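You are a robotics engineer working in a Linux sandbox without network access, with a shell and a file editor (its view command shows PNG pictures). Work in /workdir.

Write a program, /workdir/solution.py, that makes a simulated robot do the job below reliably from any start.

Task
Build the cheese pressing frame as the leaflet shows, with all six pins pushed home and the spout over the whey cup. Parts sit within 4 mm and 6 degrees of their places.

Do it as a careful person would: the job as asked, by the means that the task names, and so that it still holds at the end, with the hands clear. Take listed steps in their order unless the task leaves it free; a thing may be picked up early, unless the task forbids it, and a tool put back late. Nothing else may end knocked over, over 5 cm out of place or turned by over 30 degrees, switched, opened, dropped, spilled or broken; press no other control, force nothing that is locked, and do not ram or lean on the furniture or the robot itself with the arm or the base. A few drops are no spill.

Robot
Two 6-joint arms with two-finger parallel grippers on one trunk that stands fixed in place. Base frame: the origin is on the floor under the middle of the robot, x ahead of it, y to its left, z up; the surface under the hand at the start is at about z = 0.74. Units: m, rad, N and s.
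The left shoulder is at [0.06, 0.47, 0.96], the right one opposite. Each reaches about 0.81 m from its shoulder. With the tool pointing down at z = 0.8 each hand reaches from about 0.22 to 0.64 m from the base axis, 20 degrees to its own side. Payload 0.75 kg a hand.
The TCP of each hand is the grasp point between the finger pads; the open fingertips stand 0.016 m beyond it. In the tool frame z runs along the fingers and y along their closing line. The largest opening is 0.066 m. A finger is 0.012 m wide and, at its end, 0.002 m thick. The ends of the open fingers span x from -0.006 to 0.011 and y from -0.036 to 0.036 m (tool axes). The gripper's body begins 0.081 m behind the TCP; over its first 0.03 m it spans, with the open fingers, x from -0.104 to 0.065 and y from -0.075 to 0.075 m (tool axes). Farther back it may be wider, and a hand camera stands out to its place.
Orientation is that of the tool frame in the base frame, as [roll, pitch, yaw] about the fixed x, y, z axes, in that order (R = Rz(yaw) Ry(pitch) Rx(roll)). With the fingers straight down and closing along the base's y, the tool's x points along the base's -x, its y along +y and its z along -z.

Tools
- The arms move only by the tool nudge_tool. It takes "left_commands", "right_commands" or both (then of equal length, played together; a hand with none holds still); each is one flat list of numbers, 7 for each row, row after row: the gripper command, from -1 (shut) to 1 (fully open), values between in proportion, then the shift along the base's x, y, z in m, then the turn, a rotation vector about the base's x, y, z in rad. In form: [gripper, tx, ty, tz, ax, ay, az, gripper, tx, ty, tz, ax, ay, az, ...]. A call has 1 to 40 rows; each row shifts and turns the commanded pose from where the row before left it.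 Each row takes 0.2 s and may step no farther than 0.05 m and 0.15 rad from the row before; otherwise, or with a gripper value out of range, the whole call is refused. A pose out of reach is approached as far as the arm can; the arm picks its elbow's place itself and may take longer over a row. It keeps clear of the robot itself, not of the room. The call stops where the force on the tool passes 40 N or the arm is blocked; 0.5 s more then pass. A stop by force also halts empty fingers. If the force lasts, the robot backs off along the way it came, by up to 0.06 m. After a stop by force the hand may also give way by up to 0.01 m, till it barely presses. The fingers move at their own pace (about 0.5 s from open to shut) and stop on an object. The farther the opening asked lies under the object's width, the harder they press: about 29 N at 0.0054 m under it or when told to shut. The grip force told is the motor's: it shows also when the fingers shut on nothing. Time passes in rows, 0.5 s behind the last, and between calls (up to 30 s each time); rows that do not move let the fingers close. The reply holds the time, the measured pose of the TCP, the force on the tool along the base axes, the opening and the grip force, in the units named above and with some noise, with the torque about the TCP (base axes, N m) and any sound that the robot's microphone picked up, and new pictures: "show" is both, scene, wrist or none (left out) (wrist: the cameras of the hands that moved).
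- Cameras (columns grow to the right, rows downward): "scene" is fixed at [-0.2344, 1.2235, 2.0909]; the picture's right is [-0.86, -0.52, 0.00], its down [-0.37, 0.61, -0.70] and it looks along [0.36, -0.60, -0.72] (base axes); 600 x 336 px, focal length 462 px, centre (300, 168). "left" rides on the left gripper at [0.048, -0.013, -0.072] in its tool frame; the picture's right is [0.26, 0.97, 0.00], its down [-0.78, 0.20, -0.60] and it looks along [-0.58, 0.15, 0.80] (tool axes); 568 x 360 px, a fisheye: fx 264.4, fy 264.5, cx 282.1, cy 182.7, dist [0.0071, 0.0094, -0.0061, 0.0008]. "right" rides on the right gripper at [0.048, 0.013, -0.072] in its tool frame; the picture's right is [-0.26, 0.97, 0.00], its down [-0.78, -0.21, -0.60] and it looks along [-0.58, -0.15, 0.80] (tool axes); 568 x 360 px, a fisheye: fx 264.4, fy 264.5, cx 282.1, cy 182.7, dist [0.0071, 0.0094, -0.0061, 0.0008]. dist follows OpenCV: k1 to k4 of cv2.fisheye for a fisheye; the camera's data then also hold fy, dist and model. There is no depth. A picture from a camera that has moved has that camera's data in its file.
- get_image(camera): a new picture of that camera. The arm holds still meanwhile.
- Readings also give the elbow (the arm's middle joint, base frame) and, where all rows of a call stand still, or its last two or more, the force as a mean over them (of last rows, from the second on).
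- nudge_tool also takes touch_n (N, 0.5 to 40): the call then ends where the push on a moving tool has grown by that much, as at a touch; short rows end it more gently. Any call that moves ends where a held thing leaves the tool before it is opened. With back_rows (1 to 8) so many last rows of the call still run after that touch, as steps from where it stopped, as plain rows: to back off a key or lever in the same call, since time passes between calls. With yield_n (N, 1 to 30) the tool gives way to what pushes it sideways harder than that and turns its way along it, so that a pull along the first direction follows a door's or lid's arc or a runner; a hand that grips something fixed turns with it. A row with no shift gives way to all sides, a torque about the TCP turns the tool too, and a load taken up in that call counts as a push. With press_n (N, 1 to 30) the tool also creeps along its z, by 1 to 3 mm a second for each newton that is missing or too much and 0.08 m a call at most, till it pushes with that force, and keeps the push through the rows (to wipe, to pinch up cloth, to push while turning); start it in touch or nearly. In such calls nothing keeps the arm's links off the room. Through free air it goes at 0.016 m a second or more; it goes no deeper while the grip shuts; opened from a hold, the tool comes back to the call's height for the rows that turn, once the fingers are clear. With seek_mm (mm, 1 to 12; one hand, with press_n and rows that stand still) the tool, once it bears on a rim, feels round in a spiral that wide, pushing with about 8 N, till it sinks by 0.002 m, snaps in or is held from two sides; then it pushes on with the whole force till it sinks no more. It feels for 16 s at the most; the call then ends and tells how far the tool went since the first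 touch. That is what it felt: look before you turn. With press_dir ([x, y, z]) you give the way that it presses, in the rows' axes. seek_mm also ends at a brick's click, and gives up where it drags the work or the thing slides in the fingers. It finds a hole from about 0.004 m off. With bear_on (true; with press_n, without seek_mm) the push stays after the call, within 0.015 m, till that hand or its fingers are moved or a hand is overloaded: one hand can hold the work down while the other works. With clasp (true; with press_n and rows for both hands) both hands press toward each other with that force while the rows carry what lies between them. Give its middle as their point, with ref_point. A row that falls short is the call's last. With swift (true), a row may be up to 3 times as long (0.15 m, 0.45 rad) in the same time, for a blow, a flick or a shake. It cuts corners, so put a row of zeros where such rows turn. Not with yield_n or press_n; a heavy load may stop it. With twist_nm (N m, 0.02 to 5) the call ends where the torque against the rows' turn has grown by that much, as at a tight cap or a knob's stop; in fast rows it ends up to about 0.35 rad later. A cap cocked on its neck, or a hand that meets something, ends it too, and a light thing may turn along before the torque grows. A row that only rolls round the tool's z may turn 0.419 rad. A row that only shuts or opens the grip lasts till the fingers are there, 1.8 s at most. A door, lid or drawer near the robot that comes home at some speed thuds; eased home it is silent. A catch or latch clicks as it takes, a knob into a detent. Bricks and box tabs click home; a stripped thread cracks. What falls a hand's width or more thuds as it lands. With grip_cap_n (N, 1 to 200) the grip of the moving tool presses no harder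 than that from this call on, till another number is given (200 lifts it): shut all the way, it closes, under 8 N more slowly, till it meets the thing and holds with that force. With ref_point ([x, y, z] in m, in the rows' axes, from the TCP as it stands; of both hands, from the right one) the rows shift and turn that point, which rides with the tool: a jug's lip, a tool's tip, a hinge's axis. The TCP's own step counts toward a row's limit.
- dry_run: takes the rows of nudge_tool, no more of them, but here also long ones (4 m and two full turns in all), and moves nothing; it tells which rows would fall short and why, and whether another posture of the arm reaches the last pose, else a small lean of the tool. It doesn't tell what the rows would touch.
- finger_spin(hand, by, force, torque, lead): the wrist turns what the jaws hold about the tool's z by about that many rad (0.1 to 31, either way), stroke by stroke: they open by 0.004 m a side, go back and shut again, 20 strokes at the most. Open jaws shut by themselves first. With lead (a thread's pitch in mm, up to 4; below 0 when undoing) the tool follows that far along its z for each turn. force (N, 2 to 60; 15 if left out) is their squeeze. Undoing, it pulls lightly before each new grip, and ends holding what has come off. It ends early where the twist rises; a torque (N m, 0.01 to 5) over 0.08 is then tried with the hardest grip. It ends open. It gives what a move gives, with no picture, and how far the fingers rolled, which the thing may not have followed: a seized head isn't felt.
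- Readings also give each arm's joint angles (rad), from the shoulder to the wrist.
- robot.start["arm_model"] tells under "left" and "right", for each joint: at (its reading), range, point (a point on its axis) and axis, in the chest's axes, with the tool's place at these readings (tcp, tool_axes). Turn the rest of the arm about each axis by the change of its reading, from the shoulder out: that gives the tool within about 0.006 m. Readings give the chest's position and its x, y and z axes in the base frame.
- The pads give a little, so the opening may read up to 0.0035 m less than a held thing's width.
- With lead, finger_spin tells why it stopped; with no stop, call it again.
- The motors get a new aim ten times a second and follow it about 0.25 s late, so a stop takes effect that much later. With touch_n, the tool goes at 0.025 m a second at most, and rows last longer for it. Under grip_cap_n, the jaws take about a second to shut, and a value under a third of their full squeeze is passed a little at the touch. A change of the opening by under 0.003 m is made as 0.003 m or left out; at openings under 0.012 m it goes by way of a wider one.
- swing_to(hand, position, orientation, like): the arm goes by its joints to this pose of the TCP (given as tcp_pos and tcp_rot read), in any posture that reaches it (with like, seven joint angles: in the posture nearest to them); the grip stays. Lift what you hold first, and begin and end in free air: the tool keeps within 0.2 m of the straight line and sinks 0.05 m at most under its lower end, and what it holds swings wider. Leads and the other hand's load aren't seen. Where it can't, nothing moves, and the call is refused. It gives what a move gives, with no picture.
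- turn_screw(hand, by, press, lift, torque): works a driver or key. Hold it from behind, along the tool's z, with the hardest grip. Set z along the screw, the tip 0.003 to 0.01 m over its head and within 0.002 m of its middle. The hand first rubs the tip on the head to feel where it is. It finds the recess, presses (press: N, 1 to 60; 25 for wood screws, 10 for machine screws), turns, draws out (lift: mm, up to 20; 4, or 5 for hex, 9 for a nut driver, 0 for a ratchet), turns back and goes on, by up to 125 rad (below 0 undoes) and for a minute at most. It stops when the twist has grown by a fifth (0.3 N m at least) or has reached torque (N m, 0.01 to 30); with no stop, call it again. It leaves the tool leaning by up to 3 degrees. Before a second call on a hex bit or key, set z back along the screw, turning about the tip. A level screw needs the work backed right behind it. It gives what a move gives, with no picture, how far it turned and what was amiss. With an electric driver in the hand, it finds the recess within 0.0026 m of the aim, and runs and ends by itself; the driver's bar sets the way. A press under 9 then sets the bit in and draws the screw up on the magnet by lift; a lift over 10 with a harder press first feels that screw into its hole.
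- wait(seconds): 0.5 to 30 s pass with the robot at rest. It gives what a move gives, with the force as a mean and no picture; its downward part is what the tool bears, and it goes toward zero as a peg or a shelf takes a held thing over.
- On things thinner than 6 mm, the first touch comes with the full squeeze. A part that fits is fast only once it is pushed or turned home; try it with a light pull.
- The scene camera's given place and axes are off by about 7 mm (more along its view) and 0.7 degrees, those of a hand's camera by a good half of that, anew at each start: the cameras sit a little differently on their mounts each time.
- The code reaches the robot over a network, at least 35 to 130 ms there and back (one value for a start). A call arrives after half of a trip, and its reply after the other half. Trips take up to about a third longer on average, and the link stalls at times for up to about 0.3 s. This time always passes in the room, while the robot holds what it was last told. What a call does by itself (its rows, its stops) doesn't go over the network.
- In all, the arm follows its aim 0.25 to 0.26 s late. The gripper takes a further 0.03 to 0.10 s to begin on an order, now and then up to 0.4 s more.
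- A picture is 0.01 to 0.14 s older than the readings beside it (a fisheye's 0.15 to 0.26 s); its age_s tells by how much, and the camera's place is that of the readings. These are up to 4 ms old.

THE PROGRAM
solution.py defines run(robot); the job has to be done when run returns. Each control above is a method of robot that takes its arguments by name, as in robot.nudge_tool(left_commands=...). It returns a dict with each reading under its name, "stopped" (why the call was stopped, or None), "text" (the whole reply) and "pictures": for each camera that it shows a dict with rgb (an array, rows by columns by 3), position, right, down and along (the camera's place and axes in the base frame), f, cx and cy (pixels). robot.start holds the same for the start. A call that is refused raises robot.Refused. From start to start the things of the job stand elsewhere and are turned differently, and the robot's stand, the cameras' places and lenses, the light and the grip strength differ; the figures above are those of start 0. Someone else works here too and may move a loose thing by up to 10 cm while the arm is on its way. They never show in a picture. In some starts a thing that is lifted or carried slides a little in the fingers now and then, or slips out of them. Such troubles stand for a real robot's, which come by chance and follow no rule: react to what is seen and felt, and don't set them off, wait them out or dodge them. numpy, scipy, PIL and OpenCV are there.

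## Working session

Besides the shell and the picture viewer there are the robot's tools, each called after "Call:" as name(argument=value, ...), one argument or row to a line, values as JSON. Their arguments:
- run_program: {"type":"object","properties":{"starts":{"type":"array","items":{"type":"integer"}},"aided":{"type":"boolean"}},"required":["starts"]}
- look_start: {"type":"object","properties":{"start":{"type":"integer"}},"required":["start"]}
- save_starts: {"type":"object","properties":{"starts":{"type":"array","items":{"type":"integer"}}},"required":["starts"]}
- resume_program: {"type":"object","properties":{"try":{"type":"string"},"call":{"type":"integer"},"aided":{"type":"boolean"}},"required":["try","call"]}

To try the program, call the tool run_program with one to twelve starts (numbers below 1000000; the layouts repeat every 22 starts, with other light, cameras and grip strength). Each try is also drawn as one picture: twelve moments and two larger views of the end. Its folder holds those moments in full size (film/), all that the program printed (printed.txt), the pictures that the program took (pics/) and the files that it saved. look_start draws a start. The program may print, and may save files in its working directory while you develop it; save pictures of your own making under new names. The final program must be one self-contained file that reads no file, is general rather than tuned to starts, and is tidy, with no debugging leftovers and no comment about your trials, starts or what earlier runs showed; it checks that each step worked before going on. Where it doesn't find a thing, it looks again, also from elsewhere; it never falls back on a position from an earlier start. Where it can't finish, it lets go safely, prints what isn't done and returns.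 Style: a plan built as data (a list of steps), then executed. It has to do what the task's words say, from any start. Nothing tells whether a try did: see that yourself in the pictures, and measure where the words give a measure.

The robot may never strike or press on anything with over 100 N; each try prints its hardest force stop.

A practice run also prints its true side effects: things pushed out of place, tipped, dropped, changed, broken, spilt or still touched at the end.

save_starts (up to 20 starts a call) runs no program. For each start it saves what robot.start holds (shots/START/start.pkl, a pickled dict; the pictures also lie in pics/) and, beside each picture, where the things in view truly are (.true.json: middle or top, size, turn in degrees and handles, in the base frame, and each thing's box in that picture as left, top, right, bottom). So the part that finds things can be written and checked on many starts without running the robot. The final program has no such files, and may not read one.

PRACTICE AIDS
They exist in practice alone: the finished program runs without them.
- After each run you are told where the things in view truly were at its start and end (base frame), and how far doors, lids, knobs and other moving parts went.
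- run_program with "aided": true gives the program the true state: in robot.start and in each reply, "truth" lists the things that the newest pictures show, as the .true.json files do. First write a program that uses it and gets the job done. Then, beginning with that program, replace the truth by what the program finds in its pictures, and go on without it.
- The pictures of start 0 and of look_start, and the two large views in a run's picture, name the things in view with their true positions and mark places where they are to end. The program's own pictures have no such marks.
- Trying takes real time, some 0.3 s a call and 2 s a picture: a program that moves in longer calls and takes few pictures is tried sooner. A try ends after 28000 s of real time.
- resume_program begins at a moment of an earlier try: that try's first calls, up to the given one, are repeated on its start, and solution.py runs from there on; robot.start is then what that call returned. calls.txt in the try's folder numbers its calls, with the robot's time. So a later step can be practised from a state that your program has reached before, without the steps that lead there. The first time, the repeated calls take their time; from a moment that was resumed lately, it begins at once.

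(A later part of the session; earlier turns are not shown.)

```bash
cd /workdir && cat src/j_scene.py src/k_planner.py; cat dev/tail.py dev/build.py
```

```text
# ---------------------------------------------------------------- collisions and routes

def skin(shape, spacing):
    """Points about the spacing apart on the surface of a shape, its corners among them."""
    low, high = shape.skeleton.min(0), shape.skeleton.max(0)
    points = np.random.default_rng(0).uniform(low - 2 * MM, high + 2 * MM, (20000, 3))
    for _ in range(2):
        depth = shape.distance(points)
        slope = np.column_stack([shape.distance(points + 1e-5 * axis) - depth for axis in np.eye(3)])
        points = points - unit(slope) * depth[:, None]
    points = np.vstack([shape.skeleton, points[np.abs(shape.distance(points)) < 0.3 * MM]])
    chosen, apart = [], np.full(len(points), np.inf)
    while apart.max() > 0.75 * spacing:
        chosen.append(np.argmax(apart))
        apart = np.minimum(apart, np.linalg.norm(points - points[chosen[-1]], axis=1))
    return points[chosen]


@functools.cache
def part_skin(kind):
    return skin(SHAPES[kind], 12 * MM)


@functools.cache
def hand_skin():
    """Points on the hand with its fingers shut, the way each one moves as they open, and the room each one needs."""
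    tips = [(x, sign * y, 16) for x in (-1.6, 3.2, 8.1) for y in (0.01, 2.5) for sign in (1, -1)]
    fine, coarse, palm = skin(finger_shape(0.001), 6 * MM), skin(finger_shape(0.001), 13 * MM), skin(PALM, 22 * MM)
    fingers = np.vstack([fine[fine[:, 2] > -0.012], coarse[coarse[:, 2] <= -0.012]])
    fingers[:, 1] -= 0.5 * MM * np.sign(fingers[:, 1])
    fingers = np.vstack([np.array(tips) * MM, fingers])
    points = np.vstack([fingers, palm])
    opening = np.concatenate([np.sign(fingers[:, 1]) / 2, np.zeros(len(palm))])[:, None] * EY
    return points, opening, np.interp(-points[:, 2], [-0.012, 0.04, 0.08, 0.2], np.array([0.8, 3, 6, 12]) * MM)


def arm_bodies(belief, side):
    """One arm and its hand, as obstacles."""
    limb = belief.limbs[side]
    _, elbow, wrist = limb.chain.links(limb.joints + limb.offsets)
    links = Shape(20)
    links.tube(limb.chain.shoulder / MM, elbow[0] / MM, 60)
    links.tube(elbow[0] / MM, wrist[0] / MM, 48)
    return [Body(links, np.eye(4))] + belief.hand_bodies(side)


class Scene:
    """The obstacles for one arm, as the belief has them now."""

    FAR = 30 * MM

    def __init__(self, belief, side, without=(), alone=False, ghosts=()):
        self.belief, self.side, self.limb = belief, side, belief.limbs[side]
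        self.things = {thing: Body(thing.shape, belief.pose(thing)) for thing in belief.things
                       if not thing.lost and thing.holder != side and thing not in without}
        pillar = Shape(20)
        pillar.disc(-220, 40, 95)
        self.fixtures = [*belief.table.fixtures, *belief.table.beyond, *ghosts, Body(pillar, frame(self.limb.chain.shoulder))]
        self.other = [] if alone else arm_bodies(belief, other_side(side))

    def distances(self, points, bodies):
        """For rows of points the distance of each to the nearest body, if that is near."""
        flat = points.reshape(-1, 3)
        best, low, high = np.full(len(flat), 1.0), flat.min(0), flat.max(0)
        for body in bodies:
            centre, radius = carry(body.pose, body.shape.ball[0]), body.shape.ball[1] + 2.5 * self.FAR
            if (centre + radius < low).any() or (centre - radius > high).any():
                continue
            corners = carry(body.pose, body.shape.skeleton)
            start, end = corners.min(0) - 2.5 * self.FAR, corners.max(0) + 2.5 * self.FAR
            near = np.flatnonzero((flat[:, 2] < end[2]) & (flat[:, 1] > start[1]) & (flat[:, 1] < end[1])
                                  & (flat[:, 0] > start[0]) & (flat[:, 0] < end[0]))
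            if len(near):
                best[near] = np.minimum(best[near], body.shape.distance(carry(inverse(body.pose), flat[near])))
        return best.reshape(points.shape[:-1])

    def room(self, joints, gap, load=None, mates=()):
        """The room to spare, up to FAR, at true joint angles: from the table, and from everything else.

        The load is a kind of part and its pose in the tool's frame (one for all, or one for each row).
        It may touch its mates; the hand may not.
        """
        tools, elbows, wrists = self.limb.chain.links(joints)
        points, opening, needs = hand_skin()
        hand = points + opening * np.reshape(gap, (-1, 1, 1))
        hand = hand @ tools[:, :3, :3].transpose(0, 2, 1) + tools[:, None, :3, 3]
        fore = wrists[:, None] + np.linspace(0, 1, 8)[:, None] * (elbows - wrists)[:, None]
        bodies = list(self.things.values())
        points, needs = np.concatenate([hand, fore], 1), np.concatenate([needs, np.full(8, 55 * MM)])
        table = (points[..., 2] - TABLE - needs).min(1)
        rest = (self.distances(points, bodies + self.fixtures) - needs).min(1)
        if self.other:
            rest = np.minimum(rest, (self.distances(points[:, ::-2], self.other) - needs[::-2]).min(1) - 15 * MM)
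        if load:
            poses = tools @ load[1]
            points = part_skin(load[0]) @ poses[:, :3, :3].transpose(0, 2, 1) + poses[:, None, :3, 3]
            bodies = [body for thing, body in self.things.items() if thing not in mates]
            rest = np.minimum(rest, self.distances(points, bodies + self.fixtures + self.other).min(1))
            if not mates:
                table = np.minimum(table, points[..., 2].min(1) - TABLE)
        return np.minimum(table, self.FAR), np.minimum(rest, self.FAR)

    def route(self, goal, gap):
        """Waypoints (true joint angles) of a free way from where the arm is to the goal, or None."""
        chain, rng, held = self.limb.chain, self.belief.rng, self.belief.held(self.side)
        load = held and (held.kind, held.pose)
        ends = np.array([self.limb.joints + self.limb.offsets, goal])
        tools = chain.links(ends)[0]
        end_room = np.minimum(*self.room(ends, gap, load))
        upright = held and held.kind in ("cup", "dish", "mould")

        def free(joints):
            poses = chain.links(joints)[0]
            away = np.min([np.linalg.norm(poses[:, :3, 3] - tool[:3, 3], axis=1) + 0.1 * np.abs(joints - end).max(1)
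                           + 4 * (room - 2 * MM) for tool, end, room in zip(tools, ends, end_room)], axis=0)
            good = np.minimum(*self.room(joints, gap, load)) >= np.minimum(away / 4, 22 * MM)
            return good & ((poses @ held.pose)[:, 2, 2] > 0.85) if upright else good

        nodes, blocked, checked = ends, set(), set()
        for batch in range(5):
            count = 12 * batch
            share = rng.uniform(0, 1, (count, 1))
            drawn = ends[0] * share + ends[1] * (1 - share) + rng.normal(0, 0.08 * batch, (count, 6)) * (1, 1, 1, 0.7, 0.7, 1)
            drawn[:, 1] -= rng.uniform(0.1, 0.6, count)
            if batch == 1:
                raised = [shifted(tool, up * EZ + back * unit((chain.shoulder - tool[:3, 3]) * (1, 1, 0)))
                          for tool in tools for up in (0.04, 0.09, 0.16, 0.25) for back in (0, 0.08)]
                drawn = np.vstack([drawn, chain.solve(np.array(raised))])
            drawn = drawn[np.isfinite(chain.strain(drawn))]
            nodes = np.vstack([nodes, drawn[free(drawn)]]) if len(drawn) else nodes
            lengths = np.linalg.norm((nodes[:, None] - nodes) * (0.5, 0.5, 0.4, 0.15, 0.2, 0.12), axis=2)
            for _ in range(40):
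                costs = lengths + 0.03
                for i, j in blocked:
                    costs[i, j] = costs[j, i] = 0
                previous = dijkstra(costs, indices=1, return_predecessors=True)[1]
                if previous[0] < 0:
                    break
                path = [0]
                while path[-1] != 1:
                    path.append(previous[path[-1]])
                for i, j in zip(path, path[1:]):
                    if (i, j) not in checked and not free(np.linspace(nodes[i], nodes[j], int(lengths[i, j] / 0.014) + 2)).all():
                        blocked.add((i, j))
                        break
                    checked.add((i, j))
                else:
                    return nodes[path]
        return None


# ---------------------------------------------------------------- choosing arms, grips, spots and viewpoints

@dataclass
class Berth:
    """Where a part is taken or left: its pose there, the way out, how far that runs in its mates, and the mates."""
    pose: np.ndarray
    way: np.ndarray = field(default_factory=EZ.copy)
    depth: float = 0.0
    mates: tuple = ()


@dataclass
class Hold:
    """How an arm serves a berth: the grip, the symmetry that the part is turned by, and the opening of the jaws."""
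    cost: float
    side: str
    grip: Grip
    symmetry: np.ndarray
    gap: float


@dataclass
class Move:
    """The next move of a part: the hold that picks it up, and the spot for it if it cannot go straight to its seat."""
    cost: float
    thing: Thing
    pick: Hold
    spot: Berth = None


BACK_OFF = 60 * MM      # the open hand comes and goes this far along its fingers
STAND_OFF = 25 * MM     # a part is brought this near to its mates by a free route
RELAY_COST = 1.6


@functools.cache
def usable_grips(kind):
    """The grips in which the part stays clear of the palm. Those that hide its leading end from the camera cost more."""
    palm, grips = hand_skin()[0][~hand_skin()[1].any(1)], []
    for grip in GRIPS[kind][0]:
        if SHAPES[kind].distance(carry(grip.tool, palm)).min() > 5 * MM:
            end = carry(inverse(grip.tool), [0.04 * (kind == "pin"), 0, 0]) - (0.048, 0, -0.072)
            grips.append(replace(grip, cost=grip.cost + 0.5 * (end[0] > 0 and kind not in ("lever", "guide bar"))))
    return grips


def stations(tools, berth):
    """Tool poses on the way of the open hand to the part, and on the way of the part out of the berth."""
    backs, outs = np.array([0, 0.2, 0.5, 1]) * BACK_OFF, np.linspace(0, berth.depth + STAND_OFF, 4)[1:]
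    poses = np.repeat(tools[:, None], len(backs) + len(outs), 1)
    poses[:, :len(backs), :3, 3] -= backs[:, None] * tools[:, None, :3, 2]
    poses[:, len(backs):, :3, 3] += outs[:, None] * berth.way
    return poses, len(backs)


def strains(limb, tools):
    joints = limb.chain.solve(tools).reshape(tools.shape[:-2] + (6,))
    return limb.chain.strain(joints - limb.offsets), joints


def right_way_up(kind, pose):
    """The symmetries that leave a part, as it lies, with that side up for which its grips are made."""
    ups = (pose @ GRIPS[kind][1])[:, 2, :3] @ (-EY if KINDS[kind].resting[2, 1] else EZ)
    return GRIPS[kind][1][ups > ups.max() - 0.02]


def holds(scene, kind, berth, grips, taking):
    """The best hold for each of these grips that can serve the berth."""
    if not grips:
        return {}
    symmetries = GRIPS[kind][1] if berth.mates else right_way_up(kind, berth.pose)
    in_part = np.array([grip.tool for grip in grips])
    which, turned = (grid.ravel() for grid in np.indices((len(grips), len(symmetries))))
    poses, opened = stations(berth.pose @ symmetries[turned] @ in_part[which], berth)
    strain, joints = strains(scene.limb, poses)
    cost = strain.max(1)
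    if kind == "pin" and not berth.mates:
        cost += 2 * np.abs((berth.pose @ symmetries[turned])[:, 2, 1])
    keep = np.flatnonzero(cost < 2.5)
    if not len(keep):
        return {}
    which, turned, joints, cost = which[keep], turned[keep], joints[keep], cost[keep]
    widths = np.array([grips[k].width for k in which])

    def crowding(rows, gaps):
        table, rest = (room.reshape(rows.shape[:2]).min(1) for room in scene.room(rows.reshape(-1, 6), np.repeat(gaps, rows.shape[1])))
        return np.where((table > -0.8 * MM) & (rest > -1.2 * MM), 1.2 * np.clip(1 - rest / (8 * MM), 0, 2) ** 2, np.inf)

    cost = cost + crowding(joints[:, opened:], widths) / 2
    best = {}
    for spare, extra in ((20 * MM, 0.0), (11 * MM, 0.3), (6 * MM, 0.9)) if taking else ((8 * MM, 0.0),):
        gaps = np.clip(widths + spare, 13 * MM, MAX_GAP)
        total = cost + crowding(joints[:, :opened], gaps) + extra
        for k in np.flatnonzero(np.isfinite(total)):
            grip = grips[which[k]]
            if grip not in best or total[k] < best[grip].cost:
                best[grip] = Hold(total[k], scene.side, grip, symmetries[turned[k]], gaps[k])
    return best


def free_spots(belief, thing, count):
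    """Random poses in which the part would lie on the bare table clear of all others, and the room round each."""
    table, kind = belief.table, KINDS[thing.kind]
    free = table.top()
    for body in table.fixtures + [Body(other.shape, other.pose) for other in belief.things
                                  if other is not thing and not other.lost and not other.holder]:
        rows, columns = table.cells(carry(body.pose, body.shape.skeleton))
        cv2.fillConvexPoly(free, cv2.convexHull(np.column_stack([columns, rows]).astype(np.int32)), 0)
    room = cv2.distanceTransform(free, cv2.DIST_L2, 5) * table.CELL
    cells = table.grid[(room > 20 * MM) & (table.grid[..., 0] < 0.7)]
    poses = np.tile(np.eye(4), (count, 1, 1))
    poses[:, :3, :3], poses[:, :3, 3] = rz(belief.rng.uniform(-np.pi, np.pi, count)), cells[belief.rng.integers(len(cells), size=count)]
    poses = poses @ kind.resting
    room = room[table.cells(part_skin(kind.name)[:60] @ poses[:, :3, :3].transpose(0, 2, 1) + poses[:, None, :3, 3])].min(1)
    return poses[room > 11 * MM], room[room > 11 * MM]


def reach_costs(belief, kind, poses, others):
    """For each pose on the table a lower bound on the cost of serving it, with the holds at the move's other end."""
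    best = np.full(len(poses), np.inf)
    for side, other in others.items():
        grips = sorted(other, key=lambda grip: grip.cost + other[grip].cost)[:40]
        if grips:
            limb = belief.limbs[side]
            near = np.flatnonzero(np.linalg.norm((poses[:, :3, 3] - limb.chain.shoulder)[:, :2], axis=1) < 0.72)
            in_part = right_way_up(kind, poses[0])[::1 + (kind not in ("pin", "guide bar")), None] @ np.array([grip.tool for grip in grips])
            costs = strains(limb, poses[near, None, None] @ in_part)[0] + [grip.cost + other[grip].cost for grip in grips]
            best[near] = np.minimum(best[near], costs.min((1, 2), initial=np.inf))
    return best


def cheapest(first, second):
    """The cost of the best pair of holds with the same arm and grip, and the first of that pair."""
    pairs = [(grip.cost + hold.cost + second[side][grip].cost, hold)
             for side in first for grip, hold in first[side].items() if grip in second.get(side, ())]
    return min(pairs, key=lambda pair: pair[0], default=(np.inf, None))


class Planner:
    """Works out moves for one part, with some things thought away if asked."""

    def __init__(self, belief, thing, without=(), sides=SIDES, ghosts=()):
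        self.belief, self.thing, self.kind = belief, thing, thing.kind
        self.scenes = {side: Scene(belief, side, (thing, *without), True, ghosts) for side in sides}

    def serve(self, berth, taking, among=None):
        return {side: holds(scene, self.kind, berth, list(among.get(side, ())) if among else usable_grips(self.kind), taking)
                for side, scene in self.scenes.items()}

    def picks(self):
        if self.thing.holder:
            grip = replace(self.thing.grip, tool=inverse(self.thing.pose), cost=0.0)
            return {self.thing.holder: {grip: Hold(0.0, self.thing.holder, grip, np.eye(4), grip.width)}}
        return self.serve(Berth(self.thing.pose), True)

    def ease(self):
        """The cost of the easiest pick."""
        return min((grip.cost + hold.cost for picks in self.picks.values() for grip, hold in picks.items()), default=np.inf)

    def fittings(self, seat):
        grips = {side: usable_grips(self.kind) + list(self.picks.get(side, ())) * bool(self.thing.holder) for side in SIDES}
        return self.serve(seat, False, {side: [grip for grip in grips[side] if not grip.makeshift] for side in SIDES})

    def direct(self, fittings):
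        cost, pick = cheapest(self.picks, fittings)
        return Move(cost, self.thing, pick)

    def relay(self, fittings=None, dislike=lambda places: 0):
        """The best move to a spot on the table, from which the part can then be fitted (if fittings are given)."""
        poses, room = free_spots(self.belief, self.thing, 12000)
        best = Move(np.inf, self.thing, None)
        within = np.ones(len(poses), bool)
        for served in filter(None, (self.picks, fittings)):
            shoulders = np.reshape([self.belief.limbs[side].chain.shoulder[:2] for side in served if served[side]], (-1, 2))
            within &= (np.linalg.norm(poses[:, None, :2, 3] - shoulders, axis=2) < 0.7).any(1)
        poses, room = poses[within][:900], room[within][:900]
        if not len(poses):
            return best
        plain = RELAY_COST + 0.6 * np.clip(1 - room / (45 * MM), 0, 1) ** 2 + dislike(poses[:, :3, 3])
        bounds = plain + reach_costs(self.belief, self.kind, poses, self.picks)
        if fittings:
            bounds += reach_costs(self.belief, self.kind, poses, fittings)
        for tried, k in enumerate(np.argsort(bounds)[:40]):
            if bounds[k] + 0.03 * tried >= best.cost:
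                break
            spot = Berth(poses[k])
            cost, pick = cheapest(self.picks, self.serve(spot, False, self.picks))
            if fittings and np.isfinite(cost):
                cost += cheapest(self.serve(spot, True, fittings), fittings)[0]
            if cost + plain[k] < best.cost:
                best = Move(cost + plain[k], self.thing, pick, spot)
        return best


def viewpoints(belief, side, target, distance, lowest=60, tried=()):
    """Joint angles, best first, from which the camera sees a point clear of the fingers, from at least so many degrees up."""
    limb, scene = belief.limbs[side], Scene(belief, side)
    sight = unit(limb.mount[:3, :3] @ [0, -0.36, 1])
    yaw, pitch, roll, far = (grid.ravel() for grid in np.meshgrid(
        np.arange(-180, 180, 15) * DEG, np.arange(-70, 51, 10) * DEG, np.array([-20, 0, 20]) * DEG, [0.85, 1, 1.2]))
    tools = np.tile(np.eye(4), (len(yaw), 1, 1))
    tools[:, :3, :3] = rz(yaw) @ ry(pitch) @ rx(roll) @ DOWN
    rays = tools[:, :3, :3] @ sight
    eyes = target - rays * distance * far[:, None]
    tools[:, :3, 3] = eyes - tools[:, :3, :3] @ limb.mount[:3, 3]
    strain, joints = strains(limb, tools)
    cost = (strain + 0.2 * np.linalg.norm(joints - limb.joints, axis=1) + 1.5 * np.abs(np.log(far)) + 0.5 * np.abs(roll)
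            + 4 * np.maximum(lowest * DEG - np.arcsin(-rays[:, 2]), 0))
    for eye in tried:
        cost += 2 * np.exp(-np.linalg.norm(eyes - eye, axis=1) / (0.35 * distance))
    order = np.argsort(cost)[:200]
    order = order[np.isfinite(cost[order])]
    if not len(order):
        return []
    held = belief.held(side)
    room = np.minimum(*scene.room(joints[order], MAX_GAP, held and (held.kind, held.pose)))
    cost = np.where(room > 15 * MM, cost[order], np.inf)
    for body in list(scene.things.values()) + scene.fixtures + scene.other:
        into = inverse(body.pose)
        if body.shape.distance(carry(into, [target]))[0] > 12 * MM:
            cost += 2 * body.shape.hides(carry(into, target), carry(into, eyes[order]), 4 * MM)
    return [joints[order[k]] for k in np.argsort(cost)[:4] if np.isfinite(cost[k])]


# ======== development wrapper
import pickle, time, zlib, base64, traceback, io, copy
np.set_printoptions(precision=1, suppress=True, linewidth=200)
LOG = []; CK = {}; STATE = dict(calls=0, depth=0, rt=0.0, pics=0)
def say(*a): LOG.append(dict(kind='say', call=STATE['calls'], text=' ' * STATE['depth'] + ' '.join(map(str, a))))
class Spy:
    def __init__(s, robot): s.robot = robot; s.start = robot.start; s.Refused = robot.Refused
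    def __getattr__(s, name):
        f = getattr(s.robot, name)
        def g(**kw):
            t = time.time(); r = f(**kw); STATE['rt'] += time.time() - t; STATE['calls'] += 1
            e = dict(kind=name, rt=time.time() - t, call=STATE['calls'], kw=kw, r={k: v for k, v in r.items() if k not in ('pictures',) and (k != 'text' or r.get('stopped') or len(kw) > 1)})
            if name == 'get_image':
                p = dict(r['pictures'][kw['camera']]); p['rgb'] = cv2.imencode('.png', np.ascontiguousarray(p['rgb']))[1]; e['pic'] = p; STATE['pics'] += 1
            LOG.append(e); return r
        return g
def pack(shop):
    b = shop.belief
    d = dict(cov=b.cov, limbs={s: {k: v for k, v in vars(l).items() if k != 'chain'} for s, l in b.limbs.items()},
             things=[{**vars(t), 'grip': t.grip and vars(t.grip)} for t in b.things], seen=np.packbits(b.table.seen), bare=np.packbits(b.table.bare),
             hands={s: {k: v for k, v in vars(h).items() if k not in ('robot', 'belief', 'limb')} for s, h in shop.hands.items()},
             parts={k: b.things.index(t) for k, t in shop.parts.items()}, calls=STATE['calls'])
    return zlib.compress(pickle.dumps(d))
def unpack(shop, blob):
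    d = pickle.loads(zlib.decompress(blob)); b = shop.belief; b.cov = d['cov']
    for s in SIDES: vars(b.limbs[s]).update(d['limbs'][s]); vars(shop.hands[s]).update(d['hands'][s])
    b.things = []
    for t in d['things']:
        x = Thing(t['kind'], t['pose'], t['slot']); vars(x).update(t); x.grip = t['grip'] and Grip(**t['grip']); b.things.append(x)
    for k in ('seen', 'bare'): setattr(b.table, k, np.unpackbits(d[k])[:b.table.seen.size].reshape(b.table.seen.shape).astype(bool))
    if b.of_kind('base'): b.table.place_fixtures(b.of_kind('base')[0].pose[:3, 3]); b.table.mark_edge()
    shop.parts = {k: b.things[i] for k, i in d['parts'].items()}; STATE['calls'] = d['calls']
def brief(x):
    if isinstance(x, (Thing, Step)): return x.kind
    if isinstance(x, Mouth): return '@' + x.mate
    if isinstance(x, Hold): return f'{x.side} c{x.cost:.1f}+{x.grip.cost:.1f} w{x.grip.width*1e3:.0f} gap{x.gap*1e3:.0f} z{np.round(x.grip.tool[:3,2]*100).astype(int)} x{np.round(x.grip.tool[:3,0]*100).astype(int)} at{np.round(x.grip.tool[:3,3]*1e3).astype(int)}' + ' MK' * x.grip.makeshift
    if isinstance(x, Berth): return str(x.pose[:3, 3] * 100)
    if isinstance(x, Move): return f'move {x.thing.kind} {x.cost:.1f}' + (' via ' + brief(x.spot) if x.spot else '')
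    if isinstance(x, dict): return ' '.join(t.kind.replace(' ', '')[:6] + '-' * (not v) for t, v in x.items() if v is not None)
    if isinstance(x, (float, np.floating)): return f'{x*1e3:.1f}m' if abs(x) < 0.1 else f'{x:.2f}'
    if isinstance(x, np.ndarray): return str(x * 100) if x.shape == (3,) else ''
    if isinstance(x, (list, tuple)): return '(' + ' '.join(map(brief, x)) + ')' if isinstance(x, tuple) else ''
    return str(x)
def traced(cls, name, extra=None, pre=False):
    f = getattr(cls, name)
    def g(self, *a, **k):
        head = name + ' ' + ' '.join(map(brief, a if name in ('take', 'put', 'next_move', 'jaws') else a[3:] if name in ('line_up', 'push') else ()))
        if pre: say(head); head = '/' + name
        STATE['depth'] += 1
        try: r = f(self, *a, **k)
        except Exception as e:
            STATE['depth'] -= 1; say(head, '!!', repr(e)[:150]); raise
        STATE['depth'] -= 1
        if pre is None and STATE['depth'] > 1: return r
        if not pre or r is not None: say(head, '->', brief(r), extra(self, *a) if extra else '')
        return r
    setattr(cls, name, g)
_look = Lookout.look
def look(self, side, *a, **k):
    b = self.belief; n = [t for t in b.things if not t.lost]; before = pack(self) if KEEP_LOOKS else None; held = b.held(side); h0 = held and held.pose; t0 = b.limbs[side].tool()
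    r = _look(self, side, *a, **k)
    LOG.append(dict(kind='snap', call=STATE['calls'], side=side, before=before, camera=b.camera(side), tools={s: (l.tool(), l.gap) for s, l in b.limbs.items()},
                    things=[(t.kind, b.pose(t), r.get(t), t.holder) for t in b.things if not t.lost]))
    say('look', side[0], sum(v is True for v in r.values()), *['-' + t.kind for t, v in r.items() if v is False], *([f'held:{r.get(held)}'] if held else []), *['NEW ' + t.kind for t in b.things if not t.lost and t not in n], *['LOST ' + t.kind for t in n if t.lost],
        'dtool', step_to(t0, b.limbs[side].tool())[:3] * 1e3, *(['dheld', step_to(h0, held.pose) * [1e3, 1e3, 1e3, 57, 57, 57]] if held else []))
    return r
Lookout.look = look
_follow = Hand.follow
def follow(self, path, *a, **k):
    e = dict(kind='follow', side=self.side, q0=self.limb.joints.copy(), play0=self.play.copy(), centre0=self.centre.copy(), aim0=self.aim.copy(), goal=np.array(path[-1]), n=len(path), bearing=bool(a and a[0]))
    _follow(self, path, *a, **k); e.update(q1=self.limb.joints.copy(), play1=self.play.copy(), aim1=self.aim.copy(), call=STATE['calls']); LOG.append(e)
Hand.follow = follow
def force(self, thing, *a):
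    r = next(e for e in LOG[::-1] if e['kind'] == 'nudge_tool')['r']; s = thing.holder
    return f"F{r.get(s + '_mean force', r[s + '_wrist_force'])} miss{np.array(self.miss(thing, *a[:2])) * 1e3}"
for _n in ('take', 'put', 'fit', 'bring', 'survey'): traced(Workshop, _n, pre=True)
for _n in ('next_move',): traced(Workshop, _n)
for _n in ('line_up', 'push'): traced(Workshop, _n, force)
traced(Hand, 'jaws', lambda s, *a: f'{s.limb.gap*1e3:.1f}')
traced(Hand, 'settle', pre=None)
_do = Workshop.do
def do(self, step):
    CK[STATE['calls']] = pack(self); say('==== STEP', step.name, 'call', STATE['calls'])
    return _do(self, step)
Workshop.do = do
def run(robot):
    t0 = time.time(); spy = Spy(robot)
    if RESUME:
        pictures = dict(robot.start.get('pictures') or {})
        for s in SIDES: pictures[s] = dict(rgb=np.zeros((8, 8, 3)), f=1, cx=0, cy=0, position=[0, 0, 0], right=EX, down=EY, along=EZ)
        spy.start = {**START, 'pictures': pictures}
    LOG.append(dict(kind='start', start={k: v for k, v in spy.start.items() if k != 'pictures'}))
    shop = Workshop(spy)
    try:
        if RESUME: unpack(shop, base64.b64decode(RESUME))
        else: shop.prepare()
        for step in PLAN:
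            if step.name not in shop.parts: shop.do(step)
            if step.name == UNTIL: break
    except Exception:
        print(traceback.format_exc()[-500:])
    CK[STATE['calls']] = pack(shop)
    print(f"calls {STATE['calls']} pics {STATE['pics']} real {time.time() - t0:.0f} s, in calls {STATE['rt']:.0f} s; checkpoints {list(CK)}")
    pickle.dump(dict(log=LOG, ck=CK), open('log.pkl', 'wb'))
    open('trace.txt', 'w').write(''.join(f"{e['call']} {e['text']}\n" for e in LOG if e['kind'] == 'say'))
# usage: build.py final | build.py [until=NAME] [resume=RUN:CALL]
import sys,glob,pickle,base64,os
os.chdir('/workdir')
src=''.join(open(f).read() for f in sorted(glob.glob('src/*.py')))
o=dict(a.split('=') for a in sys.argv[1:] if '=' in a)
if 'final' not in sys.argv:
    blob=start=None
    if 'resume' in o:
        r,c=o['resume'].split(':'); d=pickle.load(open(glob.glob(f'runs/{r}*/log.pkl')[0],'rb')); blob=base64.b64encode(d['ck'][int(c)]).decode()
        start={k:(v if not hasattr(v,'tolist') else v.tolist()) for k,v in d['log'][0]['start'].items() if k.startswith(('left_','right_','chest'))}
    src+=f"\nRESUME={blob!r}\nSTART={start!r}\nUNTIL={o.get('until')!r}\nKEEP_LOOKS={o.get('keep','1')=='1'}\n"+open('dev/tail.py').read()
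    if 'extra' in o: src+=open(o['extra']).read()
open('solution.py','w').write(src); compile(src,'solution.py','exec')
```

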